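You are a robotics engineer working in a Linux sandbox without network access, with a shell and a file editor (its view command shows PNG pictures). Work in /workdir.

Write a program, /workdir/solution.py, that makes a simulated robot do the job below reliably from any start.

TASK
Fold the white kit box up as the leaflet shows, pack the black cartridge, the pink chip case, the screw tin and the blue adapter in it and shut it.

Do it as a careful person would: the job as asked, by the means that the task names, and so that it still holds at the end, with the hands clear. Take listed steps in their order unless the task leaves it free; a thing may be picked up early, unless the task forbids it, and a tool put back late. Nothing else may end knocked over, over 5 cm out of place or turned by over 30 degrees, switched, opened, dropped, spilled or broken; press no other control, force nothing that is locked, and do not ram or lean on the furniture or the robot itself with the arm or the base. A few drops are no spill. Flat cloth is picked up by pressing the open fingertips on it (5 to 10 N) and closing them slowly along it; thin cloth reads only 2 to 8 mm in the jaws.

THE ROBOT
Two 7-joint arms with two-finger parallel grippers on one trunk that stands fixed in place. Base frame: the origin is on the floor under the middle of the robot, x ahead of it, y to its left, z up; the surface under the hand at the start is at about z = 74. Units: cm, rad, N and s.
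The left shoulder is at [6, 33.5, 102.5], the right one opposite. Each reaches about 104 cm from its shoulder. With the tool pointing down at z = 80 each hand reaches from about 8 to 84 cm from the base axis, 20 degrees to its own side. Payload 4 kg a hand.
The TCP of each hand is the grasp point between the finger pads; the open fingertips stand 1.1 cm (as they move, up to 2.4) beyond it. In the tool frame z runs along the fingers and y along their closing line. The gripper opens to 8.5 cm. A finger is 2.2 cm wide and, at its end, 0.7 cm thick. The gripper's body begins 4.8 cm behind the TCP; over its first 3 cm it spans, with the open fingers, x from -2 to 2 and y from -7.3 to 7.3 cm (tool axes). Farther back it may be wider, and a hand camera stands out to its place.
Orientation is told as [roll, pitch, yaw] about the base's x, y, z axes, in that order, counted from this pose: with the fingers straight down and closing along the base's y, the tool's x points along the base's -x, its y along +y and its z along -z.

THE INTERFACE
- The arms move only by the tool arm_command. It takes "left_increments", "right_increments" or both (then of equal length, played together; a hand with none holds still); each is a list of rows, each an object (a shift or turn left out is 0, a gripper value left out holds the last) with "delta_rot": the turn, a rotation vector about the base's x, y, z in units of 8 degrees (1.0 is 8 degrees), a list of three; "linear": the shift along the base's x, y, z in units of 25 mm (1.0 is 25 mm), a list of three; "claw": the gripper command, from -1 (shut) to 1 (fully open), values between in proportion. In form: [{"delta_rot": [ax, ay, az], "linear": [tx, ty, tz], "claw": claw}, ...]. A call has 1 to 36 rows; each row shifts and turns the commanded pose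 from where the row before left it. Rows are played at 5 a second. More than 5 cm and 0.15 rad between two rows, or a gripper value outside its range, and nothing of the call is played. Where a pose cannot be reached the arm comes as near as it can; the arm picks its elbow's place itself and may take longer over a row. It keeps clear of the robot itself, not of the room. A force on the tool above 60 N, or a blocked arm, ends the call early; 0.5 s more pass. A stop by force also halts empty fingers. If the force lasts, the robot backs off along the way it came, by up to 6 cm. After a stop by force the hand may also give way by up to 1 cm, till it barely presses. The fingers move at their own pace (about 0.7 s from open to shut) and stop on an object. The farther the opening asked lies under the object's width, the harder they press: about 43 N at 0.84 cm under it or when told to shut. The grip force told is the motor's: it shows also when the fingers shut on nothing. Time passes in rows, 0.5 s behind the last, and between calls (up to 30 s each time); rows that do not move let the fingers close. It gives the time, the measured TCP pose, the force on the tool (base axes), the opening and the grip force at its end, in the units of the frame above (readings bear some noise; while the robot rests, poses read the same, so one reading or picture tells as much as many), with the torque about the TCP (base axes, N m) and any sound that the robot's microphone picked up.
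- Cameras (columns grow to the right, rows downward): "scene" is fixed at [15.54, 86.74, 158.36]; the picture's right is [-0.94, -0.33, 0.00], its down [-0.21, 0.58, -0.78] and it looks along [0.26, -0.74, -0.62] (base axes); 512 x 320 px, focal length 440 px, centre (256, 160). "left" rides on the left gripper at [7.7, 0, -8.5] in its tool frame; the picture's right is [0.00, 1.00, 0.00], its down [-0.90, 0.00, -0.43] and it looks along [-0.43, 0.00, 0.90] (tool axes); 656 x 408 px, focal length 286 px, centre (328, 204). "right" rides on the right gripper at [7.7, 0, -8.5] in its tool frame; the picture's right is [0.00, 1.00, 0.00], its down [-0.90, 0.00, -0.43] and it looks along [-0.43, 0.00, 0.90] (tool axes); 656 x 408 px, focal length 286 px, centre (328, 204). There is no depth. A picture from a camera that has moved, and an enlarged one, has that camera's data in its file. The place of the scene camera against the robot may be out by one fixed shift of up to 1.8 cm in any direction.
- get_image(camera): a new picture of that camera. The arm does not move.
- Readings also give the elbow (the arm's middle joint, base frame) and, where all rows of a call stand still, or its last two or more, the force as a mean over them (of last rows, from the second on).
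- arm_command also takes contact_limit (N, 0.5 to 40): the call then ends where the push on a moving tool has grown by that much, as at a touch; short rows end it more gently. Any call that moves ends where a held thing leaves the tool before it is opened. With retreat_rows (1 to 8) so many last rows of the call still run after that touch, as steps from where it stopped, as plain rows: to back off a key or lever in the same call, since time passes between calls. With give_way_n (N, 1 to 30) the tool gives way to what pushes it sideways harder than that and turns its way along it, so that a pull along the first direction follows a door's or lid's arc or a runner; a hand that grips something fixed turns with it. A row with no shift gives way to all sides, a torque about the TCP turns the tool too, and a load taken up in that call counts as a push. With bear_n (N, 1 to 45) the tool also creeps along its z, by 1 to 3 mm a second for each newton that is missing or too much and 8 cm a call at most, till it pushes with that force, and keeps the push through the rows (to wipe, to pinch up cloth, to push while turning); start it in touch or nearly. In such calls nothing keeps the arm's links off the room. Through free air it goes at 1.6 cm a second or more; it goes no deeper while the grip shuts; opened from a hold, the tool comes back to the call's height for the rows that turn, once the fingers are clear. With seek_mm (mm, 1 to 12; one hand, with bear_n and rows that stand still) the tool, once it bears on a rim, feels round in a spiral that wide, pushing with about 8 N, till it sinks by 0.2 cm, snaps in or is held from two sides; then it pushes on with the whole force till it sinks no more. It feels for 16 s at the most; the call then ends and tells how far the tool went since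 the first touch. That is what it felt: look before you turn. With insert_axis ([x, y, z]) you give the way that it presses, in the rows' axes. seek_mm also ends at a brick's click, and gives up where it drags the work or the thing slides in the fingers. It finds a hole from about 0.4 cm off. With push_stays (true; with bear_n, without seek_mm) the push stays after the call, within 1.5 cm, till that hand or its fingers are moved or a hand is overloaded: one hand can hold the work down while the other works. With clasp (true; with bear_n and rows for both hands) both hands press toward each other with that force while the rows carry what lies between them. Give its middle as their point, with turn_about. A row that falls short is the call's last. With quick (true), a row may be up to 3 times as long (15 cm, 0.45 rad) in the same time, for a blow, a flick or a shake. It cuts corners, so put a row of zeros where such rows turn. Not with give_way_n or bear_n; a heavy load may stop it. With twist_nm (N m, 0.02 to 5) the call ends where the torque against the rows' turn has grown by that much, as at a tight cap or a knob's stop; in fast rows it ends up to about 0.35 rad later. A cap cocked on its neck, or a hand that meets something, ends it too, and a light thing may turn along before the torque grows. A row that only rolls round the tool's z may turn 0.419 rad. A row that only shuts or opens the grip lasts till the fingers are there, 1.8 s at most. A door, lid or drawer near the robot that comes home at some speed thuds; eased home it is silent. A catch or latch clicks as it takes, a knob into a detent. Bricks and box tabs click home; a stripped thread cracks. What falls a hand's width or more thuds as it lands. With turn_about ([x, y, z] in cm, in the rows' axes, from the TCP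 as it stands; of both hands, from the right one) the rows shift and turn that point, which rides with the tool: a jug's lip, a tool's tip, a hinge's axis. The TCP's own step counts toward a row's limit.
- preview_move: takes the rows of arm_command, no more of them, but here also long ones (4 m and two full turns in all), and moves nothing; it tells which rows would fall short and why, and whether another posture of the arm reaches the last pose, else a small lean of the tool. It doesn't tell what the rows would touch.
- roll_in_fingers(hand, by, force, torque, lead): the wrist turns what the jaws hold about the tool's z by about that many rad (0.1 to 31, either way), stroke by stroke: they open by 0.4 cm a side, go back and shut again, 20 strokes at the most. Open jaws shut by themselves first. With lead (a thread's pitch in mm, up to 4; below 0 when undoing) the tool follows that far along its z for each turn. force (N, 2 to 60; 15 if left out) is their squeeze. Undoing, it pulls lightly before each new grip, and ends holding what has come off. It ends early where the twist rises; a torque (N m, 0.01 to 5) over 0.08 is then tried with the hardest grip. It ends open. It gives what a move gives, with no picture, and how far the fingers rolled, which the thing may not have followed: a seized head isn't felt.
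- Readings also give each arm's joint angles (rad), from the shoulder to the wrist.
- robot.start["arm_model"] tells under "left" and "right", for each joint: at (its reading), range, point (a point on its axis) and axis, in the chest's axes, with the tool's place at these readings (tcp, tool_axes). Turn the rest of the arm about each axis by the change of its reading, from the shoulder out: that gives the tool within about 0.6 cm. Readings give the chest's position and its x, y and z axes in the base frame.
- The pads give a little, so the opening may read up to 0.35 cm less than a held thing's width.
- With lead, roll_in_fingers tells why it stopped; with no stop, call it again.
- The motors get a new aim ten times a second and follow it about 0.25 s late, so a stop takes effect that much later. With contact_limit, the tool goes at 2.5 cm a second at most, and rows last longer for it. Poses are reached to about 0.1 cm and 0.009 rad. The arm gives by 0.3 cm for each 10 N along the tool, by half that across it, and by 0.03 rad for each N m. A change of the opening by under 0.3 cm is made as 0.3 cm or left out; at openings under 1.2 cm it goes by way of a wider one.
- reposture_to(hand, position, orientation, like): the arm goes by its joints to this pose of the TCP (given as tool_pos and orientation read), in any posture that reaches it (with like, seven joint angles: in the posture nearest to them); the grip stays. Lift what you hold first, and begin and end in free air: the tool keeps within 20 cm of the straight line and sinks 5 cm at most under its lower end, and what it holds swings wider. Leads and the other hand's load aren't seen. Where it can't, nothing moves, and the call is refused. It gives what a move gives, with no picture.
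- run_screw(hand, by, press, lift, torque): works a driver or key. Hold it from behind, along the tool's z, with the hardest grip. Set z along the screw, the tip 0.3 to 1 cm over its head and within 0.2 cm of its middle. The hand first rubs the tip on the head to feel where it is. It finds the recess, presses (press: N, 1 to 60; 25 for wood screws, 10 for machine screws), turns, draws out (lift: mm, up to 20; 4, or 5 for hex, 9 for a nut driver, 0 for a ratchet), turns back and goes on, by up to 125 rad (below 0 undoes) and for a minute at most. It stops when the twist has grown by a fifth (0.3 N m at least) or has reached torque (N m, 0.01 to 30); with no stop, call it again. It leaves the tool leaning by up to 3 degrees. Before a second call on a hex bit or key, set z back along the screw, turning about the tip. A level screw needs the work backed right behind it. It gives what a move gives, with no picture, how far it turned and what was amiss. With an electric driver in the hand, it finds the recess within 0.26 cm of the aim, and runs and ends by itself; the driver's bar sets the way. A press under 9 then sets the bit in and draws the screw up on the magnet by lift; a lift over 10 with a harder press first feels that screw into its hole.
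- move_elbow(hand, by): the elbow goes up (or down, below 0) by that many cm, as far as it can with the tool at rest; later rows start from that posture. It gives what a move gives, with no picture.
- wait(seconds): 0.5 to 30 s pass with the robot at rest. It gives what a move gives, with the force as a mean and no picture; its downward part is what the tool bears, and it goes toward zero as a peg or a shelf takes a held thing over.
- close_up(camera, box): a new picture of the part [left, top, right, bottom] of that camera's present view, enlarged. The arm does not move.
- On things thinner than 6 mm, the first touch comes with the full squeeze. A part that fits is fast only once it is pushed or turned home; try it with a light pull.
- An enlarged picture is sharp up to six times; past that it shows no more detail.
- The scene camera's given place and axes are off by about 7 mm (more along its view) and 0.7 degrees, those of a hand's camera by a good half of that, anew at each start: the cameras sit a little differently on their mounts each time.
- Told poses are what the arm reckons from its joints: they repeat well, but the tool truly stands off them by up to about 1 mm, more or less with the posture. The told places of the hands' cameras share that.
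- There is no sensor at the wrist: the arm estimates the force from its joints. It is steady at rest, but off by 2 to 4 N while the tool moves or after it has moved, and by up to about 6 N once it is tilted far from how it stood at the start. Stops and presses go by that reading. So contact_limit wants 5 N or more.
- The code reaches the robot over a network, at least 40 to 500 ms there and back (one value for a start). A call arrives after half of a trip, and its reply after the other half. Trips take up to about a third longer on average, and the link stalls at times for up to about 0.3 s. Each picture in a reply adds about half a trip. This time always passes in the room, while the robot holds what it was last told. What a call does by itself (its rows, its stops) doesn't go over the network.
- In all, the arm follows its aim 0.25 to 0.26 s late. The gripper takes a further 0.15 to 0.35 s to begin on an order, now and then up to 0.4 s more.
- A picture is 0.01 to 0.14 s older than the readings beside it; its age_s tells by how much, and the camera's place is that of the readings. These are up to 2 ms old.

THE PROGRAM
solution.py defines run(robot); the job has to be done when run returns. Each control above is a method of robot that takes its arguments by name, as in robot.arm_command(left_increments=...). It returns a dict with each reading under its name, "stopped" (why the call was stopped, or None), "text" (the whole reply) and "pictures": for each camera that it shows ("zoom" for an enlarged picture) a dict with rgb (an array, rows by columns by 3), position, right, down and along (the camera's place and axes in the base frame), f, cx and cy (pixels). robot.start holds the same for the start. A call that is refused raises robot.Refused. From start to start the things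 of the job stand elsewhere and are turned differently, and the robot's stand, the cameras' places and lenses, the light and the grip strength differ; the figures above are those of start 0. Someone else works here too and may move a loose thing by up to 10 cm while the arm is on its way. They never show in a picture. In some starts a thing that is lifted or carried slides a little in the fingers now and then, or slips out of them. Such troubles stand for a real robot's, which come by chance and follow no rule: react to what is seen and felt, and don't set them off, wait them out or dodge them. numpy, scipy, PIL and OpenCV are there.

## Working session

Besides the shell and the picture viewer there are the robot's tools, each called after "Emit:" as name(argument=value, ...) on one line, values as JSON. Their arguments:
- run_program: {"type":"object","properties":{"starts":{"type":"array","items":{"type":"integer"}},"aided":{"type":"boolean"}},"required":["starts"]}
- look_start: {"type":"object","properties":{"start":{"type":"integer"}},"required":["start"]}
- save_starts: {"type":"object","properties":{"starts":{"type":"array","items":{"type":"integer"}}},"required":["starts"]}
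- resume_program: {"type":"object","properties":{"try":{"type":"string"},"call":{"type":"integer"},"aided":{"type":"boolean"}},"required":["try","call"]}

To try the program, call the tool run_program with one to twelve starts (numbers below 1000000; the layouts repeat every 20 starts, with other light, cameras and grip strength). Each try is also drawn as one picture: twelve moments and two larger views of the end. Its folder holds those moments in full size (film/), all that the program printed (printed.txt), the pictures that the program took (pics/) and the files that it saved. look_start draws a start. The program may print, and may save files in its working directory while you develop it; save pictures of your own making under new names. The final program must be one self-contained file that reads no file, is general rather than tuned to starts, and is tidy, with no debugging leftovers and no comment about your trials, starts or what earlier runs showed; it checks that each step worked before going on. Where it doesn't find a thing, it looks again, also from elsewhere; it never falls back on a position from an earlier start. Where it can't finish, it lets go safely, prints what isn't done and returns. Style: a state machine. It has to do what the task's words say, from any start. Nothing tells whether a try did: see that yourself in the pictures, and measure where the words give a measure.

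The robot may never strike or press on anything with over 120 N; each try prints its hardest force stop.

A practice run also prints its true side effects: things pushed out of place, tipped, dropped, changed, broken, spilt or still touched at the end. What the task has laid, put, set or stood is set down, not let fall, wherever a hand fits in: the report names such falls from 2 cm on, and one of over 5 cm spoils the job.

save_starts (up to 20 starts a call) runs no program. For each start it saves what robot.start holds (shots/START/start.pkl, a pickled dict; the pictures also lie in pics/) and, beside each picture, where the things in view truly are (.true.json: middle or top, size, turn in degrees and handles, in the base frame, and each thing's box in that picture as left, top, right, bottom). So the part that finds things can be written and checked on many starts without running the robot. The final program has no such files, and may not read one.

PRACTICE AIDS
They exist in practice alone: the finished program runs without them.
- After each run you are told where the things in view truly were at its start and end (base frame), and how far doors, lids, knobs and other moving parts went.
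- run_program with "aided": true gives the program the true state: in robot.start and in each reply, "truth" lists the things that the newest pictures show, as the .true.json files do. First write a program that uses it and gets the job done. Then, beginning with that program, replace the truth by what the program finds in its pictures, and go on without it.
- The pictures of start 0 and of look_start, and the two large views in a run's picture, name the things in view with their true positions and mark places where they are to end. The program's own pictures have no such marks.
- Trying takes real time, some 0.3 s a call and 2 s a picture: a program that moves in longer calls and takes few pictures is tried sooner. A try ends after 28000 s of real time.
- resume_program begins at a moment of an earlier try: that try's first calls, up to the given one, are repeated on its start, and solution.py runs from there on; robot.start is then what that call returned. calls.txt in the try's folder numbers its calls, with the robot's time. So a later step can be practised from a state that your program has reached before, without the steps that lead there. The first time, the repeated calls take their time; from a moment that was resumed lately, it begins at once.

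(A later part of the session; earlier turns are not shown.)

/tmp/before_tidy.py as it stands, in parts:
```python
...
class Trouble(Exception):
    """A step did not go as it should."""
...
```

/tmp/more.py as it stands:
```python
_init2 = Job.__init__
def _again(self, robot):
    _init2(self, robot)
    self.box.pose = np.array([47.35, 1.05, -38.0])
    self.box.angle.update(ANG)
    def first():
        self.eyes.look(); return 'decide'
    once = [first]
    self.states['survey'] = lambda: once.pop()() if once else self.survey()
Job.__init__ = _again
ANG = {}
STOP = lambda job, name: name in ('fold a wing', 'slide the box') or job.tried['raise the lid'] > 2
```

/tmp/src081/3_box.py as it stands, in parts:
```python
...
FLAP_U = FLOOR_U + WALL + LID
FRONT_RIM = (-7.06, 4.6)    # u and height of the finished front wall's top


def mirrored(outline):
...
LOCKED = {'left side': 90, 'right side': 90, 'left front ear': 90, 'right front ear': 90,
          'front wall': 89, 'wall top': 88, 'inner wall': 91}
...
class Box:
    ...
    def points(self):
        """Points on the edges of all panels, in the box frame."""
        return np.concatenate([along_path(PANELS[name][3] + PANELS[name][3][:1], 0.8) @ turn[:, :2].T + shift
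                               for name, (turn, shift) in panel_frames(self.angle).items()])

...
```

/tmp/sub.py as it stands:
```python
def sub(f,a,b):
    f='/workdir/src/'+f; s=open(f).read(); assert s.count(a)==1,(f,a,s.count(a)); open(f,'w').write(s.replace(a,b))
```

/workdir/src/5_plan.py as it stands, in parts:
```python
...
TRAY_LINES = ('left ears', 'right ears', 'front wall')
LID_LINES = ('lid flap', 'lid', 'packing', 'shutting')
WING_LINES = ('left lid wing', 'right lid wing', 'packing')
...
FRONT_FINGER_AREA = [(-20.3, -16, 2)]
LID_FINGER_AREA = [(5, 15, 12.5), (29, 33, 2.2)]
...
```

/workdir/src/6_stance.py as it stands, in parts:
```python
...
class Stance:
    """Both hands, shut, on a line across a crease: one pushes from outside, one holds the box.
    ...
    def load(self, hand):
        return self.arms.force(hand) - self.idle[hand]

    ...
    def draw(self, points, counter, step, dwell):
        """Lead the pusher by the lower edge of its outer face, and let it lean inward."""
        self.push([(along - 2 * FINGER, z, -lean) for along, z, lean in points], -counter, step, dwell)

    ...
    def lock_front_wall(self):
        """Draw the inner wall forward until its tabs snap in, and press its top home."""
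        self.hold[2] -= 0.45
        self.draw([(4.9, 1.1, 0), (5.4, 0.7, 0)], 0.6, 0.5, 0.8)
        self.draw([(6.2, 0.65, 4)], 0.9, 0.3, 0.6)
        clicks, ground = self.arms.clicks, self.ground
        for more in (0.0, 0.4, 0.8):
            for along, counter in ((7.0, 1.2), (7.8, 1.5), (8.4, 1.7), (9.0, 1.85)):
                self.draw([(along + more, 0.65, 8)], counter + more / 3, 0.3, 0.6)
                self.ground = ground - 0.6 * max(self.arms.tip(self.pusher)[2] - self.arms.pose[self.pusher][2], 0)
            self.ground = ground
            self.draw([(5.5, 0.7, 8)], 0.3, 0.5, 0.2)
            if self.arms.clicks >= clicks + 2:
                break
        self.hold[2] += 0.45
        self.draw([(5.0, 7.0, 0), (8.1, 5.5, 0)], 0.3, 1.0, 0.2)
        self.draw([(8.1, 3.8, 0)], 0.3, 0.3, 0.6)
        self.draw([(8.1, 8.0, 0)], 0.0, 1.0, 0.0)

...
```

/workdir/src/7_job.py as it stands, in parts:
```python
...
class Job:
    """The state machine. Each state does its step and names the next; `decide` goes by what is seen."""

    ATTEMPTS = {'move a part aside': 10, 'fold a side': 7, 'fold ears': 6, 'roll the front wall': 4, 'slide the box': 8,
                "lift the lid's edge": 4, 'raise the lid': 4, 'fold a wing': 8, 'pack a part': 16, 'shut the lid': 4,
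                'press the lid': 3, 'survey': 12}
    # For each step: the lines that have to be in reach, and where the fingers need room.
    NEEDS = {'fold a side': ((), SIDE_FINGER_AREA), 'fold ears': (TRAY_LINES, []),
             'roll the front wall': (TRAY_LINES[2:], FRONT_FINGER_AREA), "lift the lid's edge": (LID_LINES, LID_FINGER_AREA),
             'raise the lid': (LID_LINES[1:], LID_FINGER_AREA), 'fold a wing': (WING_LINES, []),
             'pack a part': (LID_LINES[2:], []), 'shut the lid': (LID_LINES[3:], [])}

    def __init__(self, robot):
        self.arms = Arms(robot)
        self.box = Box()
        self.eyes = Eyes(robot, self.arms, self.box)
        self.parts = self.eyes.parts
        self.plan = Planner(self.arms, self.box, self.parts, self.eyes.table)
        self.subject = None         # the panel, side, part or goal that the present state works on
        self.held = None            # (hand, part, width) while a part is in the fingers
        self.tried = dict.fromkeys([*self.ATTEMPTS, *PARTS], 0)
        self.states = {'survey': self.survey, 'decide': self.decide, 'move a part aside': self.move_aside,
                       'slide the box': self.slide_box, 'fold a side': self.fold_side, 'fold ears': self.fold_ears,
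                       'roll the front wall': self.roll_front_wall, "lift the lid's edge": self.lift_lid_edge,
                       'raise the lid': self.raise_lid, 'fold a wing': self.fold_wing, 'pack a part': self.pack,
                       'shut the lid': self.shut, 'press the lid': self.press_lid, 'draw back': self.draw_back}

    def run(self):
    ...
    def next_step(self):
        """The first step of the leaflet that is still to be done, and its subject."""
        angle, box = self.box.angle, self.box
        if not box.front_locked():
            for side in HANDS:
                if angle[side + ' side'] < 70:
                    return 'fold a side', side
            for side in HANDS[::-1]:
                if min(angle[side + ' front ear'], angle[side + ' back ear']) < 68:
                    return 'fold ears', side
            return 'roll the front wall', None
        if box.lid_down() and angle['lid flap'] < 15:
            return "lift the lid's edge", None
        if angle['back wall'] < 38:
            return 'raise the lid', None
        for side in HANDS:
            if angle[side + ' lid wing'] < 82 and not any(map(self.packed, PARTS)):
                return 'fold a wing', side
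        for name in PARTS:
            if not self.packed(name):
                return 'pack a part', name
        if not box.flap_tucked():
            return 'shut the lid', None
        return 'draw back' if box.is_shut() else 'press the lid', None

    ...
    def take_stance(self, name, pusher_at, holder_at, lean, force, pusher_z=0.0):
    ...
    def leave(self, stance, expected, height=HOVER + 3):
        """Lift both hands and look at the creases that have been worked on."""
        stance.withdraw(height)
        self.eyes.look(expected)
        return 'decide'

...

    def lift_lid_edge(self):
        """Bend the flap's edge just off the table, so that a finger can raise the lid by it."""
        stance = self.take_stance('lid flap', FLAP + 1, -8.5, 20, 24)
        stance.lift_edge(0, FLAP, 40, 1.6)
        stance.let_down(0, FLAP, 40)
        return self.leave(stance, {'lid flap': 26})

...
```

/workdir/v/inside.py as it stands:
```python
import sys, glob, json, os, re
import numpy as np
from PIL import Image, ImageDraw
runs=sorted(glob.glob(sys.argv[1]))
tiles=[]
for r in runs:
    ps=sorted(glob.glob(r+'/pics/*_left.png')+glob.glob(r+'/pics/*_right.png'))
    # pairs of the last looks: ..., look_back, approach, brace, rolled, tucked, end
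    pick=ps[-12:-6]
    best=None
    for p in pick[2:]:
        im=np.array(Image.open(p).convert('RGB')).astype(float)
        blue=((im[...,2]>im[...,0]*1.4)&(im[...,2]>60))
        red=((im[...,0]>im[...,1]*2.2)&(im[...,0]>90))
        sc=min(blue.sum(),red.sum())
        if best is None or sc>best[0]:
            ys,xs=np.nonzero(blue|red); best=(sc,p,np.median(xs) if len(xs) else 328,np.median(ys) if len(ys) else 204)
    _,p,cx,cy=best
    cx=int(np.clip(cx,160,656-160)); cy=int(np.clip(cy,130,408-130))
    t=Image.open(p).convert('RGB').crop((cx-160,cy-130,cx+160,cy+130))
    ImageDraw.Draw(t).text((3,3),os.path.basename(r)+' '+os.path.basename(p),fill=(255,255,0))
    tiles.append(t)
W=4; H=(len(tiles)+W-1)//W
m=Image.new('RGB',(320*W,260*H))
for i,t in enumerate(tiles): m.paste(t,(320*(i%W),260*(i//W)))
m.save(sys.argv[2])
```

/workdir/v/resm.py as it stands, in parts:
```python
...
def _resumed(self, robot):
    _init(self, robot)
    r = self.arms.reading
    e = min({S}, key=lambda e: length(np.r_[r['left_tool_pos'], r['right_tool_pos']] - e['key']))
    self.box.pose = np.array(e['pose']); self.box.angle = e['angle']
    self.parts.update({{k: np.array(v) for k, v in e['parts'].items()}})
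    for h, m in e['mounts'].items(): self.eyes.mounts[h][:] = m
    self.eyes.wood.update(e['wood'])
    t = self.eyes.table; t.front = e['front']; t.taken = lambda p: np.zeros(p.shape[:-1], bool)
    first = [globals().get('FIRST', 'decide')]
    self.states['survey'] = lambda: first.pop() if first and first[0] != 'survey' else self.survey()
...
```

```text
truly, at the start (base frame, cm): white kit box middle [37.9, -13.0, 74.1], turned -102.0 degrees; black cartridge middle [34.7, 15.0, 74.9], turned -150.0 degrees; white kit box inside top [38.0, -13.1, 74.3], turned -102.0 degrees; pink chip case middle [55.5, 3.3, 75.0], turned -135.0 degrees; screw tin middle [51.9, -35.4, 75.0], turned -144.0 degrees; blue adapter middle [29.5, -32.4, 74.8], turned 1.0 degrees; joystick cover middle [44.5, -48.0, 76.3], turned -88.0 degrees; white kit box left side middle [40.2, -2.5, 74.1], turned to 0.0 degrees (shut 90.0, open 0.0); white kit box left back ear middle [49.5, -4.5, 74.1], turned to 0.0 degrees (shut 90.0, open 0.0); white kit box left front ear middle [30.6, -0.4, 74.1], turned to -0.0 degrees (shut 90.0, open 0.0); fire button middle [32.5, -50.9, 75.4], turned -90.0 degrees; fire button middle [32.5, -44.5, 75.4], turned -90.0 degrees; white kit box left lid wing middle [58.4, -7.5, 74.1], turned to 0.0 degrees (shut 90.0, open 0.0); joystick base middle [43.0, -68.0, 75.0], turned -90.0 degrees; white kit box back wall middle [47.2, -15.1, 74.1], turned to -0.0 degrees (shut 90.0, open 0.0); leaflet middle [71.4, -68.0, 87.3], turned -90.0 degrees
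truly, at the end (base frame, cm): white kit box middle [39.3, -6.1, 74.1], turned -120.0 degrees; white kit box inside top [39.4, -6.2, 74.3], turned -120.0 degrees; white kit box wall top middle [33.1, -2.6, 78.5], turned to 84.9 degrees (shut 90.0, open 0.0); white kit box inner wall middle [33.4, -2.8, 76.4], turned to 94.1 degrees (shut 90.0, open 0.0); white kit box front wall middle [32.8, -2.5, 76.3], turned to 89.3 degrees (shut 90.0, open 0.0); white kit box lid flap middle [33.7, -3.0, 76.2], turned to 87.8 degrees (shut 90.0, open 0.0); white kit box lid middle [39.7, -6.4, 78.2], turned to 92.4 degrees (shut 90.0, open 0.0); white kit box back wall middle [45.7, -9.8, 76.3], turned to 89.8 degrees (shut 90.0, open 0.0); white kit box right lid wing middle [35.5, -13.4, 76.6], turned to 92.1 degrees (shut 90.0, open 0.0); white kit box left lid wing middle [43.5, 0.7, 76.6], turned to 93.4 degrees (shut 90.0, open 0.0); white kit box right side middle [35.0, -13.7, 76.3], turned to 89.3 degrees (shut 90.0, open 0.0); white kit box left side middle [43.6, 1.4, 76.3], turned to 89.3 degrees (shut 90.0, open 0.0); leaflet middle [86.7, -17.6, 87.3], turned -94.0 degrees; joystick cover middle [44.5, -48.0, 76.3], turned -88.0 degrees; fire button middle [32.5, -44.5, 75.4], turned -90.0 degrees
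truly, parts that move: white kit box left side turns from 90 (shut) to 0 (open) degrees: 0 at the start, 0 to 149.3 on the way, 89.3 at the end; white kit box left back ear turns from 90 (shut) to 0 (open) degrees: 0 at the start, -38.7 to 145.9 on the way, 89.5 at the end; white kit box left front ear turns from 90 (shut) to 0 (open) degrees: -0 at the start, -38.7 to 144.8 on the way, 89.5 at the end; white kit box left lid wing turns from 90 (shut) to 0 (open) degrees: 0 at the start, -0.6 to 163.1 on the way, 93.4 at the end; white kit box back wall turns from 90 (shut) to 0 (open) degrees: -0 at the start, -0.1 to 90.6 on the way, 89.8 at the end; white kit box right back ear turns from 90 (shut) to 0 (open) degrees: 0 at the start, -43 to 142.5 on the way, 89.5 at the end; white kit box right side turns from 90 (shut) to 0 (open) degrees: 0 at the start, 0 to 150.3 on the way, 89.3 at the end; white kit box right lid wing turns from 90 (shut) to 0 (open) degrees: 0 at the start, -0.4 to 160.3 on the way, 92.1 at the end
pack a part: the black cartridge is no longer where it was
The box is folded, packed and shut.
calls 414 clock 915.7

start 132: the program ran to its end; ended at 879 s after 419 calls; force stops 0; side effects: none; picture: runs/096_start132/film.png
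truly, at the start (base frame, cm): white kit box middle [45.1, 3.5, 74.2], turned 9.0 degrees; black cartridge middle [68.0, 25.1, 74.9], turned 120.0 degrees; white kit box inside top [45.1, 3.6, 74.3], turned 9.0 degrees; pink chip case middle [60.6, 10.4, 75.0], turned 120.0 degrees; screw tin middle [64.7, -28.9, 75.0], turned 20.0 degrees; blue adapter middle [62.9, -13.9, 74.8], turned -59.0 degrees; white kit box right lid wing middle [51.8, 23.7, 74.1], turned to 0.0 degrees (shut 90.0, open 0.0); white kit box right back ear middle [54.3, 14.6, 74.2], turned to 0.0 degrees (shut 90.0, open 0.0); white kit box lid middle [42.2, 21.9, 74.1], turned to 0.1 degrees (shut 90.0, open 0.0); white kit box back wall middle [43.6, 12.9, 74.2], turned to -0.1 degrees (shut 90.0, open 0.0); white kit box lid flap middle [40.8, 30.4, 74.1], turned to 0.0 degrees (shut 90.0, open 0.0); white kit box right side middle [55.8, 5.2, 74.2], turned to -0.0 degrees (shut 90.0, open 0.0); white kit box left lid wing middle [32.4, 20.6, 74.1], turned to 0.0 degrees (shut 90.0, open 0.0); white kit box inner wall middle [47.4, -10.9, 74.2], turned to 0.0 degrees (shut 90.0, open 0.0); white kit box left back ear middle [33.0, 11.1, 74.2], turned to 0.0 degrees (shut 90.0, open 0.0); white kit box wall top middle [47.0, -8.4, 74.2], turned to 0.0 degrees (shut 90.0, open 0.0)
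truly, at the end (base frame, cm): white kit box inside top [43.0, 1.5, 74.3], turned -61.0 degrees; white kit box wall top middle [36.6, -2.1, 78.5], turned to 84.6 degrees (shut 90.0, open 0.0); white kit box inner wall middle [37.0, -1.9, 76.4], turned to 94.4 degrees (shut 90.0, open 0.0); white kit box front wall middle [36.4, -2.2, 76.3], turned to 89.3 degrees (shut 90.0, open 0.0); white kit box lid flap middle [37.3, -1.7, 76.3], turned to 88.3 degrees (shut 90.0, open 0.0); white kit box lid middle [43.3, 1.6, 78.2], turned to 91.9 degrees (shut 90.0, open 0.0); white kit box back wall middle [49.3, 5.0, 76.3], turned to 89.8 degrees (shut 90.0, open 0.0); white kit box right lid wing middle [47.0, -5.6, 76.6], turned to 93.0 degrees (shut 90.0, open 0.0); white kit box left lid wing middle [39.2, 8.5, 76.6], turned to 96.3 degrees (shut 90.0, open 0.0); white kit box right side middle [47.1, -6.2, 76.3], turned to 89.2 degrees (shut 90.0, open 0.0); white kit box left side middle [38.6, 9.0, 76.3], turned to 89.2 degrees (shut 90.0, open 0.0); leaflet middle [84.0, 2.6, 87.3], turned -92.0 degrees; fire button middle [37.5, -39.5, 75.4], turned -90.0 degrees
truly, parts that move: white kit box right lid wing turns from 90 (shut) to 0 (open) degrees: 0 at the start, -0.2 to 162.3 on the way, 93 at the end; white kit box right back ear turns from 90 (shut) to 0 (open) degrees: 0 at the start, -13.8 to 144.2 on the way, 89.5 at the end; white kit box lid turns from 90 (shut) to 0 (open) degrees: 0.1 at the start, -0.1 to 91.9 on the way, 91.9 at the end; white kit box back wall turns from 90 (shut) to 0 (open) degrees: -0.1 at the start, -0.1 to 90.6 on the way, 89.8 at the end; white kit box lid flap turns from 90 (shut) to 0 (open) degrees: 0 at the start, -0.1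 to 100.5 on the way, 88.3 at the end; white kit box right side turns from 90 (shut) to 0 (open) degrees: -0 at the start, -0 to 141 on the way, 89.2 at the end; white kit box left lid wing turns from 90 (shut) to 0 (open) degrees: 0 at the start, -0.3 to 169 on the way, 96.3 at the end; white kit box inner wall turns from 90 (shut) to 0 (open) degrees: 0 at the start, 0 to 107.9 on the way, 94.4 at the end
The box is folded, packed and shut.
calls 419 clock 879.0

start 134: the program ran to its end; ended at 1005 s after 448 calls; force stops 0; side effects: none; picture: runs/096_start134/film.png
truly, at the start (base frame, cm): white kit box middle [51.9, -6.9, 74.1], turned -73.0 degrees; black cartridge middle [68.3, 19.9, 74.9], turned 141.0 degrees; white kit box inside top [52.1, -6.9, 74.3], turned -73.0 degrees; pink chip case middle [42.7, 12.7, 75.0], turned -37.0 degrees; screw tin middle [65.4, -38.7, 75.0], turned 109.0 degrees; blue adapter middle [57.7, -29.5, 74.8], turned -96.0 degrees; white kit box left side middle [48.7, 3.4, 74.1], turned to 0.0 degrees (shut 90.0, open 0.0); white kit box right front ear middle [45.8, -20.1, 74.1], turned to -0.0 degrees (shut 90.0, open 0.0); white kit box left front ear middle [39.4, 0.5, 74.1], turned to -0.0 degrees (shut 90.0, open 0.0); white kit box right side middle [55.2, -17.2, 74.1], turned to 0.0 degrees (shut 90.0, open 0.0); white kit box left back ear middle [57.8, 6.2, 74.1], turned to 0.0 degrees (shut 90.0, open 0.0); white kit box front wall middle [42.8, -9.8, 74.1], turned to -0.0 degrees (shut 90.0, open 0.0); white kit box wall top middle [40.4, -10.5, 74.1], turned to -0.0 degrees (shut 90.0, open 0.0); white kit box inner wall middle [38.1, -11.3, 74.1], turned to 0.0 degrees (shut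 90.0, open 0.0); white kit box right back ear middle [64.2, -14.3, 74.1], turned to 0.0 degrees (shut 90.0, open 0.0); white kit box back wall middle [61.1, -4.0, 74.1], turned to -0.0 degrees (shut 90.0, open 0.0)
truly, at the end (base frame, cm): white kit box inside top [49.3, -7.7, 74.3], turned -44.0 degrees; white kit box wall top middle [44.2, -12.9, 78.5], turned to 86.4 degrees (shut 90.0, open 0.0); white kit box inner wall middle [44.5, -12.6, 76.4], turned to 92.7 degrees (shut 90.0, open 0.0); white kit box front wall middle [44.0, -13.1, 76.3], turned to 89.3 degrees (shut 90.0, open 0.0); white kit box lid flap middle [44.7, -12.4, 76.2], turned to 88.2 degrees (shut 90.0, open 0.0); white kit box lid middle [49.5, -7.4, 78.2], turned to 92.0 degrees (shut 90.0, open 0.0); white kit box back wall middle [54.3, -2.4, 76.3], turned to 90.0 degrees (shut 90.0, open 0.0); white kit box left lid wing middle [43.5, -1.9, 76.6], turned to 93.0 degrees (shut 90.0, open 0.0); white kit box right lid wing middle [55.2, -13.2, 76.6], turned to 92.0 degrees (shut 90.0, open 0.0); white kit box left side middle [42.9, -1.8, 76.3], turned to 89.3 degrees (shut 90.0, open 0.0); white kit box right side middle [55.4, -13.8, 76.3], turned to 89.3 degrees (shut 90.0, open 0.0); leaflet middle [93.6, -3.7, 87.3], turned -80.0 degrees; fire button middle [42.5, -44.5, 75.4], turned -90.0 degrees; joystick cover middle [54.5, -48.0, 76.3], turned -88.0 degrees
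truly, parts that move: white kit box left side turns from 90 (shut) to 0 (open) degrees: 0 at the start, 0 to 145.9 on the way, 89.3 at the end; white kit box right front ear turns from 90 (shut) to 0 (open) degrees: -0 at the start, -22 to 147.7 on the way, 89.5 at the end; white kit box left front ear turns from 90 (shut) to 0 (open) degrees: -0 at the start, -27.1 to 143.2 on the way, 89.5 at the end; white kit box right side turns from 90 (shut) to 0 (open) degrees: 0 at the start, 0 to 144 on the way, 89.3 at the end; white kit box left back ear turns from 90 (shut) to 0 (open) degrees: 0 at the start, -27.1 to 142.6 on the way, 89.5 at the end; white kit box front wall turns from 90 (shut) to 0 (open) degrees: -0 at the start, -0 to 90.7 on the way, 89.3 at the end; white kit box wall top turns from 90 (shut) to 0 (open) degrees: -0 at the start, -0 to 98.8 on the way, 86.4 at the end; white kit box inner wall turns from 90 (shut) to 0 (open) degrees: 0 at the start, 0 to 108.9 on the way, 92.7 at the end
pack a part: the pink chip case has slid in the fingers
The box is folded, packed and shut.
calls 448 clock 1004.1
```

```bash
cd /workdir; python3 v/inside.py 'runs/096_*' /tmp/in.png; awk '/== roll the front/,/== (slide|lift|move)/' runs/096_start125/log.txt | cut -c1-170 | sed -n '22,60p'; for d in runs/096_* runs/094_*; do echo -n "$d: "; awk '/== roll the front/{f=1;n=0;next} /^==/{if(f){print n, c; exit}} f{n++; if(/click/) c=c" "n}' $d/log.txt; done
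```

```text
#130 L[5.0 -0.3 0.58|1 0 26] R[-6.1 0.0 4.53|-1 -2 6]  SL=90 SR=90 F=73 T=94 I=13
#131 L[5.0 -0.3 0.58|-0 0 26] R[-2.9 0.1 2.20|1 -0 4]  F=91 T=98 I=36
#132 L[5.0 -0.3 0.58|-8 5 35] R[-3.5 0.1 1.11|7 0 8]  fl=90 fr=90 I=57
#133 L[5.0 -0.3 0.59|-11 5 35] R[-3.8 0.1 1.06|17 0 3]  F=88 T=97 I=61
#134 L[4.9 -0.4 0.60|-16 5 36] R[-4.0 0.1 1.12|25 -0 -0]  T=94 I=65
#135 L[5.0 -0.4 0.59|-18 5 37] R[-4.7 0.0 1.31|24 -2 9]  T=77 I=92
#136 L[5.1 -0.5 0.60|-19 4 36] R[-4.9 0.0 1.32|29 -2 13]  T=72 I=100
#137 L[5.2 -0.6 0.70|0 -0 1] R[-5.5 0.0 1.07|0 0 1]  T=78 box(41.9 -7.3 0.1 y11)   ! ['stopped in row 4 (left hand): the force on the tool passed its limit at 60 N (the r
!!  a move was stopped (stopped in row 4 (left hand): the force on the tool passed its limit at 60 N (the readings are from after the stop); the commanded pose is now the
== survey None #137 t=280
#138 L[5.3 -0.6 23.96|-2 -3 0|j7 -58] R[-5.5 0.0 24.04|-0 -1 0|j7 123] 
#139 L[0.8 39.6 24.00|-0 -1 2|j7 124] R[-11.5 -23.3 24.07|1 1 0|j7 145] 
#142 L[23.6 31.0 23.89|-1 -2 0|j7 143] R[12.8 -23.9 23.97|-0 -1 -0|j7 149] 
#145 L[13.0 39.2 23.93|-1 -2 1|j7 -97] R[0.0 -27.5 24.02|1 0 -1|j7 -91] 
#146 L[13.0 39.2 23.91|-1 -2 1|j7 -97] R[0.0 -27.5 24.00|1 0 -1|j7 -91] 
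#149 L[20.5 35.7 23.89|-1 -1 0|j7 -21] R[8.3 -27.1 24.05|-1 1 0|j7 -11] 
   ~survey #151 39.1s q0.83 box(41.9 -7.5 11.5) SL=90/90 SR=90/90 fl=90/90 fr=90/90 bl=79/80 br=81/80 F=89/89 T=88/79 I=91/100 fp=3/0 sight bl,pi,sc,bl,
== slide the box [ 37.4  -1.5 -23.5] #151 t=306
runs/096_start120: 35  29
runs/096_start121: 34  28
runs/096_start122: 36  30
runs/096_start123: 35  29
runs/096_start124: 35  29
runs/096_start125: 29 
runs/096_start126: 44  40
runs/096_start127: 45  41
runs/096_start128: 35  29
runs/096_start129: 46  42
runs/096_start132: 45  41
runs/096_start134: 49  45
runs/094_start1039: 47  43
runs/094_start110: 35  29
runs/094_start111: 36  30
runs/094_start71: 35  29
runs/094_start72: 43  39
runs/094_start76: 35  29
```

View /tmp/in.png

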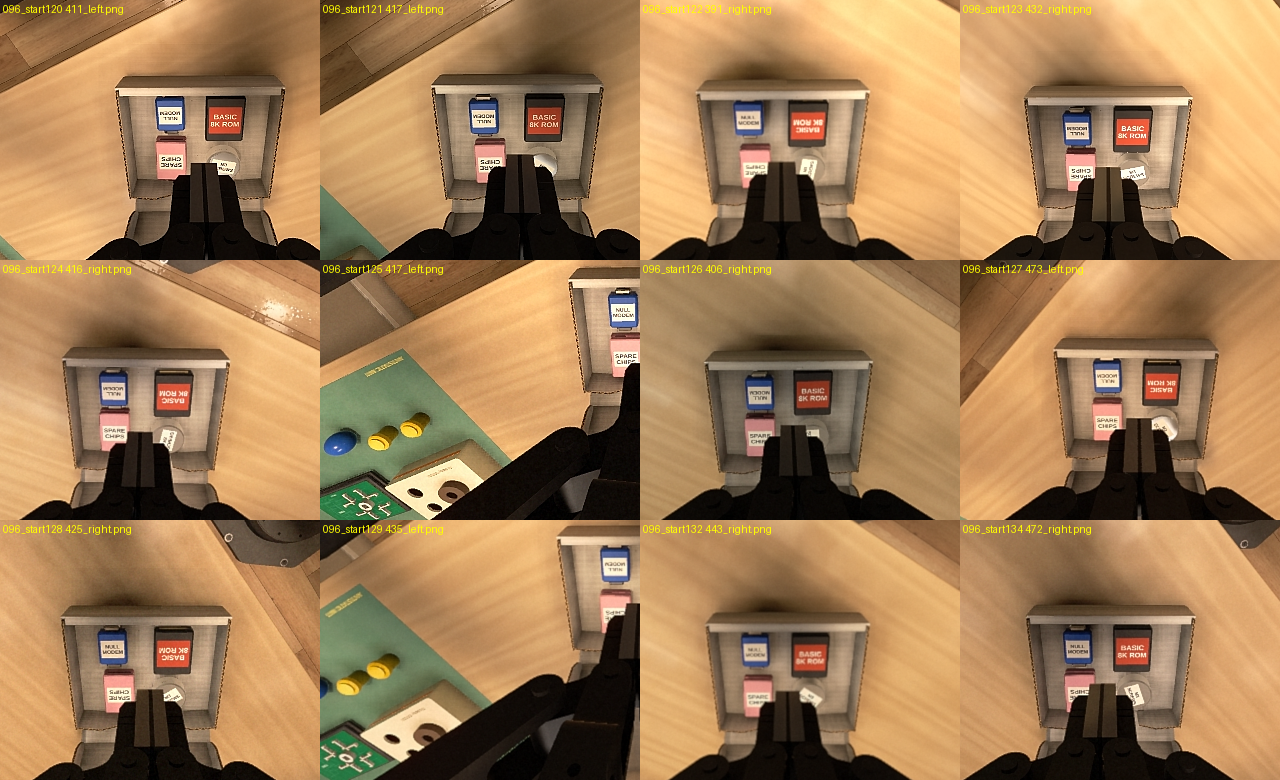

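```bash
cd /workdir && grep -n "click\| T=" runs/096_start125/log.txt | tail -5 | cut -c1-200; cat > /tmp/a.py <<'E'
import sys,glob,pickle,numpy as np
for d in sorted(glob.glob('/workdir/runs/09[46]_*')):
    L=pickle.load(open(d+'/log.pkl','rb'))
    T={}; rows=[]
    for e in L:
        if e['what'].startswith('eyes.'): continue
        T.update({t['name'].replace('white kit box','').strip():t for t in e.get('truth') or []})
        if e['state']=='roll the front wall' and e['what']=='arm_command' and 'wall top' in T:
            rows.append((e['call'],[T[k]['now'] for k in('front wall','wall top','inner wall')],e['text'].count('click')))
    k=[i for i,r in enumerate(rows) if r[1][2]>80][0]
    print(d[-4:].ljust(5),' '.join('%.0f/%.0f'%tuple(r[1][1:])+'*'*r[2] for r in rows[k:-2]))
E
python3 /tmp/a.py; awk '/== roll the front/,/== (slide|lift|move)/' runs/096_start120/log.txt | cut -c1-120 | sed -n '22,35p'; awk '/== roll the front/,/== (slide|lift|move)/' runs/096_start127/log.txt | cut -c1-120 | sed -n '22,44p'
```

```text
116:#135 L[5.0 -0.4 0.59|-18 5 37] R[-4.7 0.0 1.31|24 -2 9]  T=77 I=92
117:#136 L[5.1 -0.5 0.60|-19 4 36] R[-4.9 0.0 1.32|29 -2 13]  T=72 I=100
118:#137 L[5.2 -0.6 0.70|0 -0 1] R[-5.5 0.0 1.07|0 0 1]  T=78 box(41.9 -7.3 0.1 y11)   ! ['stopped in row 4 (left hand): the force on the tool passed its limit at 60 N (the readings are from after the
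127:   ~survey #151 39.1s q0.83 box(41.9 -7.5 11.5) SL=90/90 SR=90/90 fl=90/90 fr=90/90 bl=79/80 br=81/80 F=89/89 T=88/79 I=91/100 fp=3/0 sight bl,pi,sc,bl,
133:#157 R[-9.1 10.8 2.71|0 -0 -1|w0.99 4N]  T=80 box(37.5 -1.3 0.2 y-23)   ! ['heard: click, click']
1039  80/86 72/100 71/91 72/100 74/106 74/106 75/106 77/102 79/102 79/102 79/102 79/102 79/100 79/100 82/97** 82/97
t110  79/89 72/100 76/105 80/98** 80/98 86/93 87/92
t111  81/85 76/94 80/101 81/98** 81/98 87/92 88/91
rt71  78/91 72/101 78/103 81/98** 81/98 87/92 87/92
rt72  82/84 79/88 74/97 75/85 72/100 73/107 74/106 75/105 79/100 80/100 80/100 80/100 80/100 80/99 80/99 87/92** 87/92
rt76  83/82 73/98 77/103 80/101 81/98** 81/98 86/93 86/93
t120  77/91 71/102 76/104 80/99** 80/99 86/92 87/92
t121  77/91 73/99 80/101 80/98** 80/98 88/91 88/91
t122  77/91 70/108 79/102 80/98** 80/98 88/92 88/91
t123  81/85 72/101 78/103 80/98** 80/98 87/92 87/92
t124  75/95 78/103 80/100 80/99** 80/99 86/92 87/92
t125  77/92
t126  83/82 80/86 72/102 71/103 72/101 74/106 75/105 76/105 78/100 80/100 80/100 80/100 80/100 80/99 80/99 85/94** 85/94
t127  80/87 80/80 73/98 73/107 74/106 75/106 78/100 80/100 80/100 80/100 80/100 80/99 80/99 83/96** 83/96
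t128  76/93 78/102 80/100 81/98** 81/98 86/93 87/92
t129  76/93 70/106 70/108 72/109 72/108 72/108 72/108 76/103 78/102 78/102 78/102 78/103 78/101 78/101 85/94** 85/94
t132  83/81 79/89 72/100 74/86 71/102 72/108 73/107 74/107 78/101 80/101 80/101 80/101 80/101 80/99 80/99 86/93** 86/93
t134  82/83 78/90 71/102 70/108 71/109 71/109 72/109 72/108 76/103 78/102 78/102 78/102 78/102 78/101 78/101 87/92** 88/92
#131 L[-6.3 0.1 4.56|-1 -1 6] R[4.8 0.1 0.52|2 -3 30]  SL=89 SR=89 fl=91 F=75 T=94
#132 L[-3.0 0.0 2.30|2 -1 4] R[4.8 0.1 0.54|1 -4 30]  fl=93 F=91 T=99 I=36
#133 L[-3.7 0.0 1.16|7 -1 5] R[4.8 0.1 0.54|-8 -7 41]  fl=90 fr=90 I=57
#134 L[-3.9 0.1 1.09|15 -1 2] R[4.8 0.1 0.54|-10 -7 42]  F=88 T=97 I=61
#135 L[-4.0 0.1 1.15|25 -3 -3] R[4.8 0.2 0.55|-15 -7 44]  T=95 I=64
#136 L[-4.6 0.2 1.33|26 -1 4] R[5.2 0.3 0.56|-16 -6 43]  T=77 I=91
#137 L[-4.9 0.2 1.32|29 -0 9] R[5.3 0.4 0.56|-16 -5 42]  T=71 I=102
#138 L[-5.4 0.2 1.15|31 -0 8] R[5.4 0.4 0.54|-15 -4 42]  T=76 I=104
#139 L[-4.4 0.1 0.74|-1 0 -1] R[5.4 0.5 0.51|2 -0 36]  T=80 I=99   ! ['heard: click, click']
#140 L[-7.0 0.2 5.38|-0 -1 -0] R[5.4 0.5 0.52|4 0 29] 
#141 L[-6.9 0.2 4.55|-2 4 17] R[5.4 0.5 0.52|4 0 29]  F=91 T=86 I=92
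#142 L[-7.0 0.2 7.97|0 -1 -1] R[5.4 0.5 0.51|8 2 26] 
#143 L[-6.9 0.2 11.93|-1 -2 -1|j7 111] R[4.5 -0.0 12.05|0 0 2|j7 -49]  box(43.6 -5.8 0.1 y-10)
#144 L[-18.7 0.3 14.85|-0 -1 -1|w8.47 0N|j7 99] R[4.7 -0.0 15.01|0 1 1|w8.53 0N|j7 -60] 
#123 L[-5.7 -0.0 4.81|-1 2 8] R[5.1 0.1 0.60|-2 -3 24]  SL=86 SR=86 fl=97 fr=96 T=84 I=14
#124 L[-2.6 -0.1 2.47|-1 -0 6] R[5.1 0.1 0.59|-4 -4 25]  SL=91 SR=91 fl=93 fr=93 F=91 T=98 I=32
#125 L[-3.4 -0.1 1.20|6 -2 6] R[5.1 0.1 0.59|-14 -7 32]  fl=90 fr=90 I=57
#126 L[-3.6 -0.0 1.20|14 -3 3] R[5.1 0.2 0.59|-17 -7 34]  F=88 T=97 I=61
#127 L[-3.9 0.2 1.45|19 -3 2] R[5.3 0.3 0.59|-18 -6 33]  T=94 I=65
#128 L[-4.0 0.2 1.48|29 -3 5] R[5.6 0.5 0.60|-19 -5 33]  I=67
#129 L[-4.3 0.3 1.59|30 -2 13] R[5.7 0.6 0.59|-19 -3 32]  T=85 I=79
#130 L[-4.6 0.3 1.61|36 -1 13] R[5.9 0.6 0.59|-19 -2 32]  T=80 I=87
#131 L[-4.0 0.0 0.85|1 1 3] R[5.8 0.6 0.56|3 5 26]  I=80
#132 L[-4.8 0.1 0.98|14 -2 0] R[5.8 0.6 0.58|-12 2 32]  T=73 I=98 box(55.7 -6.2 0.1 y-14)
#133 L[-5.4 0.2 1.00|19 -2 0] R[5.7 0.6 0.59|-17 -2 32]  I=107
#134 L[-5.5 0.3 1.01|26 -2 -2] R[5.8 0.7 0.59|-20 -2 32] 
#135 L[-5.8 0.5 1.02|28 -1 0] R[5.8 0.7 0.59|-19 -1 33]  I=106 box(55.3 -5.9 0.1 y-15)
#136 L[-4.0 0.0 0.76|-1 -0 -0] R[5.8 0.7 0.56|7 6 25]  T=78 I=100
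#137 L[-5.8 0.1 0.80|6 -1 1] R[5.8 0.7 0.59|-13 -1 31]  T=80
#138 L[-5.9 0.1 0.98|17 -4 -2] R[5.8 0.7 0.61|-17 -2 32] 
#139 L[-6.0 0.3 1.01|23 -1 -4] R[6.0 0.8 0.59|-16 1 31] 
#140 L[-6.1 0.5 0.92|31 -1 -2] R[5.9 0.8 0.57|-21 -1 32]  box(55.1 -5.6 0.2 y-17 t1)
#141 L[-3.9 0.0 0.72|2 -0 -1] R[5.8 0.8 0.54|6 6 24]  I=99
#142 L[-6.6 -0.0 5.36|1 1 0] R[5.6 0.6 0.54|4 6 20] 
#143 L[-6.4 -0.0 4.41|-2 1 13] R[5.6 0.6 0.53|4 5 20]  F=91 T=83 I=96 box(54.7 -5.8 0.1 y-17)   ! ['heard: click, click'
#144 L[-6.6 -0.0 7.89|-1 -1 -1] R[5.5 0.5 0.55|7 4 20] 
#145 L[-6.5 0.0 11.88|-1 -1 -1|j7 129] R[4.5 -0.1 12.13|-2 -0 -1|j7 -42]  box(54.2 -5.9 0.1 y-17)
```

```bash
cd /workdir && for s in 124 127 129 134; do echo "--- $s"; grep -B9 -A1 '^!!' runs/096_start$s/log.txt | cut -c1-170; done; grep -h "sag" runs/096_*/log.txt runs/094_*/log.txt | sort | uniq -c; grep -h "BAD" runs/096_*/log.txt | wc -l
```

```text
--- 124
#267 L[-2.5 3.3 3.53|0 1 1|w5.39 0N] 
#268 L[-2.6 3.3 21.99|1 1 -1|w5.39 0N|j7 78] 
   ~look #270 0.6s q0.85 box(39.2 0.8 22.7) black(35.9 3.2 24) sight bl,sc,bl,
== pack a part pink chip case #270 t=645
#271 L[32.5 12.6 21.89|-0 1 -1|w5.83 0N|j7 -68] R[-0.6 -34.5 22.00|-1 -0 0|w8.51 0N|j7 89] 
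#272 L[32.5 12.6 6.91|-1 -1 0|w5.83 0N] 
   ~look #274 0.4s q0.85 box(39.2 0.8 22.7) sight pi,
#275 L[32.7 12.6 2.59|1 -1 1|w5.83 0N]  pink(57.0 27.2 1.0 y52)
   ~look #277 0.6s q0.85 box(39.2 0.8 22.7) sight 
!!  the pink chip case is not in sight
== survey pink chip case #277 t=666
--- 127
#283 L[-7.0 0.0 2.59|-1 -1 -0|w3.75 0N] 
#284 L[-7.0 -0.0 22.08|-0 -1 0|w3.75 0N|j7 -83] 
   ~look #286 0.6s q0.76 box(50.0 3.9 -46.0) sight sc,bl,
== pack a part black cartridge #286 t=737
#287 L[-12.2 26.6 22.02|-1 -2 -0|w6.8 0N|j7 -9] R[24.4 -20.8 22.11|-2 -0 -1|w8.53 0N|j7 57] 
#288 L[-12.2 26.7 6.99|-1 -2 -0|w6.8 0N] 
   ~look #290 0.4s q0.87 box(49.9 4.0 -46.0) sight bl,sc,bl,
#291 L[-11.8 26.8 2.65|-1 -3 2|w6.8 0N]  black(66.2 36.6 0.9 y-176)
   ~look #293 0.6s q0.87 box(49.9 4.0 -46.0) black(66.2 36.2 4) sight bl,sc,bl,
!!  the black cartridge is no longer where it was
== survey black cartridge #293 t=753
--- 129
#265 L[-0.0 0.6 12.08|-2 -1 -0|j7 -71] 
#266 L[0.1 0.5 22.01|-0 -0 -0|w8.51 0N|j7 -103] R[10.6 -11.3 21.96|-0 -0 1|w8.51 0N|j7 31] 
   ~look #268 1.9s q0.74 box(39.5 -6.3 -29.1) wr=91/92 sight sc,bl,
== pack a part black cartridge #268 t=629
#269 L[-14.3 16.3 22.01|-1 -1 1|w6.78 0N|j7 28] R[18.7 -26.1 22.01|-0 1 1|w8.51 0N|j7 59] 
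#270 L[-14.3 16.4 6.98|-1 -1 1|w6.78 0N] 
   ~look #272 0.4s q0.74 box(39.5 -6.3 -29.1) sight bl,sc,bl,
#273 L[-14.4 16.4 2.70|-1 -1 2|w6.78 0N]  black(34.2 24.4 0.9 y-59)
   ~look #275 0.6s q0.74 box(39.5 -6.3 -29.1) black(34.3 24.4 121) sight bl,sc,bl,
!!  the black cartridge is no longer where it was
== survey black cartridge #275 t=647
--- 134
   ~look #319 0.5s q0.74 box(49.3 -7.4 44.4) sight pi,sc,bl,
#320 L[9.4 19.0 2.63|-0 1 1|w6.12 0N] 
   ~look #322 0.4s q0.88 box(49.3 -7.4 44.3) sight pi,sc,bl,
#323 L[9.4 19.0 0.40|0 2 0|w6.12 0N] 
#324 L[9.4 19.0 0.54|-0 1 0|w3.8 19N] 
#326 L[-2.5 14.5 1.51|-0 -1 0|w3.8 19N]  pink(39.0 3.4 1.0 y53)
#327 L[-2.5 14.5 5.51|0 2 -0|w3.8 19N]  pink(39.3 3.1 5.0 y44)
   ~look #329 0.5s q0.86 box(49.4 -7.4 44.2) sight bl,sc,bl,
   ~sag 1.2
!!  the pink chip case has slid in the fingers
== survey pink chip case #330 t=763
     38    ~sag 0.0
     20    ~sag 0.1
      5    ~sag 0.2
      2    ~sag 0.3
      1    ~sag 0.4
      2    ~sag 0.7
      1    ~sag 1.2
13
```

```bash
cd /workdir && cat > /tmp/a.py <<'E'
import sys,glob,pickle,numpy as np
for d in sorted(glob.glob('/workdir/runs/0[6-9][0-9]_*')):
    if int(d.split('/')[-1][:3])<68: continue
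    try: L=pickle.load(open(d+'/log.pkl','rb'))
    except Exception: continue
    T={}; rows=[]
    for e in L:
        if e['what'].startswith('eyes.'): continue
        T.update({t['name'].replace('white kit box','').strip():t for t in e.get('truth') or []})
        if e['state']=='roll the front wall' and e['what']=='arm_command' and 'wall top' in T:
            rows.append((e['call'],[T[k]['now'] for k in('front wall','wall top','inner wall')],e['text'].count('click')))
    k=[i for i,r in enumerate(rows) if r[1][0]>85 and r[1][1]+r[1][2]>148]
    if not k: continue
    k=k[0]; rows=rows[k:]
    if len(rows)>14: print(d.split('/')[-1][:3],d[-4:].ljust(5),' '.join('%.0f/%.0f'%tuple(rows[i][1][1:])+'*'*rows[i][2] for i in (6,11,16,18) if i<len(rows)), 'click@',[i for i,r in enumerate(rows) if r[2]])
E
python3 /tmp/a.py
```

```text
068 rt65  81/83 80/99 81/98 91/88 click@ [12]
068 rt74  86/69 80/99 81/98 89/90 click@ [12]
071 rt67  70/107 76/103 78/101 84/94** click@ [18]
071 rt71  70/108 75/103 78/101 86/93** click@ [18]
071 rt78  78/79 80/99 81/98 91/88 click@ [12]
078 rt67  70/106 76/103 78/100 82/97** click@ [18]
079 rt61  77/84 79/100 80/98 88/91 click@ [12]
079 rt68  74/86 80/99 80/98 86/93 click@ [12]
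079 rt70  70/92 79/100 80/99 87/92** click@ [18]
081 rt74  79/79 80/99 81/98 85/94 click@ [12]
081 rt78  85/74 80/98** 88/91 click@ [11]
086 t108  81/76 79/100 80/99** 83/96 click@ [16]
089 t113  77/86 78/100 80/99 86/94 click@ [12]
089 t118  81/77 80/98** 88/91 click@ [11]
089 rt74  81/75 80/99 81/98 88/91 click@ [12]
090 1039  56/105 52/104 49/101 34/71 click@ []
090 rt95  75/86 79/100 80/99 94/86 click@ [14]
093 1039  55/108 53/106 52/104 37/88 click@ []
094 1039  71/91 77/102 79/100 82/97** click@ [18]
094 rt72  75/85 79/100 80/99 87/92** click@ [18]
096 t126  71/103 78/100 80/99 85/94** click@ [18]
096 t127  80/80 78/100 80/99 83/96** click@ [18]
096 t129  70/108 76/103 78/101 85/94** click@ [18]
096 t132  74/86 78/101 80/99 86/93** click@ [18]
096 t134  70/108 76/103 78/101 87/92** click@ [18]
```

```bash
cd /workdir && python3 - <<'E'
exec(open('/tmp/sub.py').read())
sub('6_stance.py','''        """Draw the inner wall forward until its tabs snap in, and press its top home."""
''','''        """Draw the inner wall forward until its tabs are over their slots, and press its top home."""
''')
sub('6_stance.py','''        clicks, ground = self.arms.clicks, self.ground
        for more in (0.0, 0.4, 0.8):
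''','''        ground = self.ground
        for more in (0.0, 0.4):
''')
sub('6_stance.py','''            if self.arms.clicks >= clicks + 2:
''','''            if self.arms.clicks >= TABS:
''')
sub('6_stance.py','''        self.draw([(8.1, 3.8, 0)], 0.3, 0.3, 0.6)
''','''        self.draw([(8.1, 3.5, 0)], 0.3, 0.3, 0.6)
''')
sub('3_box.py','''FRONT_RIM = (-7.06, 4.6)    # u and height of the finished front wall's top
''','''FRONT_RIM = (-7.06, 4.6)    # u and height of the finished front wall's top
TABS = 2                    # of the front wall; each clicks as it goes into its slot
''')
sub('7_job.py','''    ATTEMPTS = {'move a part aside': 10, 'fold a side': 7, 'fold ears': 6, 'roll the front wall': 4, 'slide the box': 8,
                "lift the lid's edge": 4, 'raise the lid': 4, 'fold a wing': 8, 'pack a part': 16, 'shut the lid': 4,
                'press the lid': 3, 'survey': 12}
''','''    ATTEMPTS = {'move a part aside': 10, 'fold a side': 7, 'fold ears': 6, 'roll the front wall': 4, 'lock the tabs': 2,
                'slide the box': 8, "lift the lid's edge": 4, 'raise the lid': 4, 'fold a wing': 8, 'pack a part': 16,
                'shut the lid': 4, 'press the lid': 3, 'survey': 12}
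''')
sub('7_job.py','''             'roll the front wall': (TRAY_LINES[2:], FRONT_FINGER_AREA), "lift the lid's edge": (LID_LINES, LID_FINGER_AREA),
             'raise the lid': (LID_LINES[1:], LID_FINGER_AREA), 'fold a wing': (WING_LINES, []),
             'pack a part': (LID_LINES[2:], []), 'shut the lid': (LID_LINES[3:], [])}
''','''             'roll the front wall': (TRAY_LINES[2:], FRONT_FINGER_AREA), 'lock the tabs': (TRAY_LINES[2:], []),
             "lift the lid's edge": (LID_LINES, LID_FINGER_AREA), 'raise the lid': (LID_LINES[1:], LID_FINGER_AREA),
             'fold a wing': (WING_LINES, []), 'pack a part': (LID_LINES[2:], []), 'shut the lid': (LID_LINES[3:], [])}
''')
sub('7_job.py','''                       'roll the front wall': self.roll_front_wall, "lift the lid's edge": self.lift_lid_edge,
                       'raise the lid': self.raise_lid, 'fold a wing': self.fold_wing, 'pack a part': self.pack,
                       'shut the lid': self.shut, 'press the lid': self.press_lid, 'draw back': self.draw_back}
''','''                       'roll the front wall': self.roll_front_wall, 'lock the tabs': self.lock_tabs,
                       "lift the lid's edge": self.lift_lid_edge, 'raise the lid': self.raise_lid,
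                       'fold a wing': self.fold_wing, 'pack a part': self.pack, 'shut the lid': self.shut,
                       'press the lid': self.press_lid, 'draw back': self.draw_back}
''')
sub('7_job.py','''            return 'roll the front wall', None
''','''            return 'roll the front wall', None
        if self.arms.clicks < TABS and self.tried['lock the tabs'] < self.ATTEMPTS['lock the tabs']:
            return 'lock the tabs', None
''')
sub('7_job.py','''    def lift_lid_edge(self):
''','''    def lock_tabs(self):
        """Go back to a front wall that stands rolled in, but whose tabs have not been heard to click."""
        stance = self.take_stance('front wall', 12, -3.5, 20, 28, pusher_z=7.0)
        stance.draw([(4.4, 7.0, 0), (4.4, 2.0, 0)], 0.1, 0.8, 0.2)
        stance.lock_front_wall()
        return self.leave(stance, LOCKED)

    def lift_lid_edge(self):
''')
E
cat > /tmp/m3.py <<'E'
STOP = lambda job, name: name not in ('survey', 'decide', 'roll the front wall', 'lock the tabs')
_draw = Stance.draw
def _faulty(self, points, counter, step, dwell):
    _draw(self, points, counter, step, dwell)
    if points[0] == FAULT and not DEV.get('faulted'):
        DEV['faulted'] = True
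        raise Trouble('injected')
Stance.draw = _faulty
E
(cat /tmp/m3.py; echo "FAULT = (5.5, 0.7, 8)") > /tmp/m4.py; python3 v/resm.py /tmp/m4.py 'roll the front wall' 096_start129 096_start127 096_start125; grep -n "== roll" runs/096_start12[579]/log.txt
```

```text
096_start129 101
096_start127 100
096_start125 106
runs/096_start125/log.txt:90:== roll the front wall None #106 t=215
runs/096_start127/log.txt:86:== roll the front wall None #100 t=245
runs/096_start129/log.txt:87:== roll the front wall None #101 t=229
```

```bash
cd /workdir && sed -i "s/    self.parts.update({{k: np.array(v) for k, v in e\['parts'\].items()}})/&; self.arms.clicks = 2 * self.box.front_locked()/" v/resm.py && grep -n "clicks" v/resm.py && python3 v/resm.py /tmp/m4.py 'roll the front wall' 096_start129 096_start127 096_start125
```

```text
20:    self.parts.update({{k: np.array(v) for k, v in e['parts'].items()}}); self.arms.clicks = 2 * self.box.front_locked()
096_start129 101
096_start127 100
096_start125 106
```

Emit:
resume_program(try="096_start129", call=101, aided=true)

```text
start 129: the program ran to its end; ended at 324 s after 48 calls; force stops 0; side effects: none; picture: runs/097_start129/film.png
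truly, at the start (base frame, cm): white kit box middle [37.9, -13.0, 74.1], turned -102.0 degrees; black cartridge middle [34.7, 15.0, 74.9], turned -150.0 degrees; white kit box inside top [38.0, -13.1, 74.3], turned -102.0 degrees; pink chip case middle [55.5, 3.3, 75.0], turned -135.0 degrees; screw tin middle [51.9, -35.4, 75.0], turned -144.0 degrees; blue adapter middle [29.5, -32.4, 74.8], turned 1.0 degrees; joystick cover middle [44.5, -48.0, 76.3], turned -88.0 degrees; white kit box left side middle [40.2, -2.5, 74.1], turned to 0.0 degrees (shut 90.0, open 0.0); white kit box left back ear middle [49.5, -4.5, 74.1], turned to 0.0 degrees (shut 90.0, open 0.0); white kit box left front ear middle [30.6, -0.4, 74.1], turned to -0.0 degrees (shut 90.0, open 0.0); fire button middle [32.5, -50.9, 75.4], turned -90.0 degrees; fire button middle [32.5, -44.5, 75.4], turned -90.0 degrees; white kit box left lid wing middle [58.4, -7.5, 74.1], turned to 0.0 degrees (shut 90.0, open 0.0); joystick base middle [43.0, -68.0, 75.0], turned -90.0 degrees; white kit box back wall middle [47.2, -15.1, 74.1], turned to -0.0 degrees (shut 90.0, open 0.0); leaflet middle [71.4, -68.0, 87.3], turned -90.0 degrees
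truly, at the end (base frame, cm): white kit box middle [45.6, -12.7, 74.1], turned -103.0 degrees; black cartridge middle [34.7, 15.0, 74.9], turned -150.0 degrees; white kit box inside top [45.8, -12.7, 74.3], turned -103.0 degrees; pink chip case middle [55.5, 3.3, 75.0], turned -135.0 degrees; screw tin middle [51.9, -35.4, 75.0], turned -144.0 degrees; blue adapter middle [29.5, -32.4, 74.8], turned 1.0 degrees; white kit box right back ear middle [51.6, -20.4, 76.3], turned to 79.0 degrees (shut 90.0, open 0.0); white kit box back wall middle [55.0, -14.8, 74.2], turned to 0.1 degrees (shut 90.0, open 0.0); white kit box left back ear middle [54.3, -8.2, 76.3], turned to 81.0 degrees (shut 90.0, open 0.0); white kit box right side middle [43.7, -21.1, 76.3], turned to 90.4 degrees (shut 90.0, open 0.0); white kit box lid middle [63.8, -16.8, 74.2], turned to -0.2 degrees (shut 90.0, open 0.0); white kit box right lid wing middle [61.9, -26.4, 74.2], turned to 0.0 degrees (shut 90.0, open 0.0); white kit box wall top middle [38.7, -11.1, 78.5], turned to 80.9 degrees (shut 90.0, open 0.0); white kit box left side middle [47.6, -4.2, 76.3], turned to 90.4 degrees (shut 90.0, open 0.0); white kit box inner wall middle [39.1, -11.1, 76.4], turned to 98.1 degrees (shut 90.0, open 0.0); white kit box front wall middle [38.4, -11.0, 76.3], turned to 89.4 degrees (shut 90.0, open 0.0)
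truly, parts that move: white kit box left side turns from 90 (shut) to 0 (open) degrees: 0 at the start, 0 to 149.3 on the way, 90.4 at the end; white kit box left back ear turns from 90 (shut) to 0 (open) degrees: 0 at the start, -38.7 to 145.9 on the way, 81 at the end; white kit box left front ear turns from 90 (shut) to 0 (open) degrees: -0 at the start, -38.7 to 144.8 on the way, 89.6 at the end; white kit box left lid wing turns from 90 (shut) to 0 (open) degrees: 0 at the start, 0 to 0.1 on the way, 0.1 at the end; white kit box back wall turns from 90 (shut) to 0 (open) degrees: -0 at the start, -0 to 0.4 on the way, 0.1 at the end; white kit box right back ear turns from 90 (shut) to 0 (open) degrees: 0 at the start, -43 to 142.5 on the way, 79 at the end; white kit box right side turns from 90 (shut) to 0 (open) degrees: 0 at the start, 0 to 150.3 on the way, 90.4 at the end; white kit box right lid wing turns from 90 (shut) to 0 (open) degrees: 0 at the start, 0 to 0 on the way, 0 at the end
roll the front wall: injected
calls 48 clock 323.5
```

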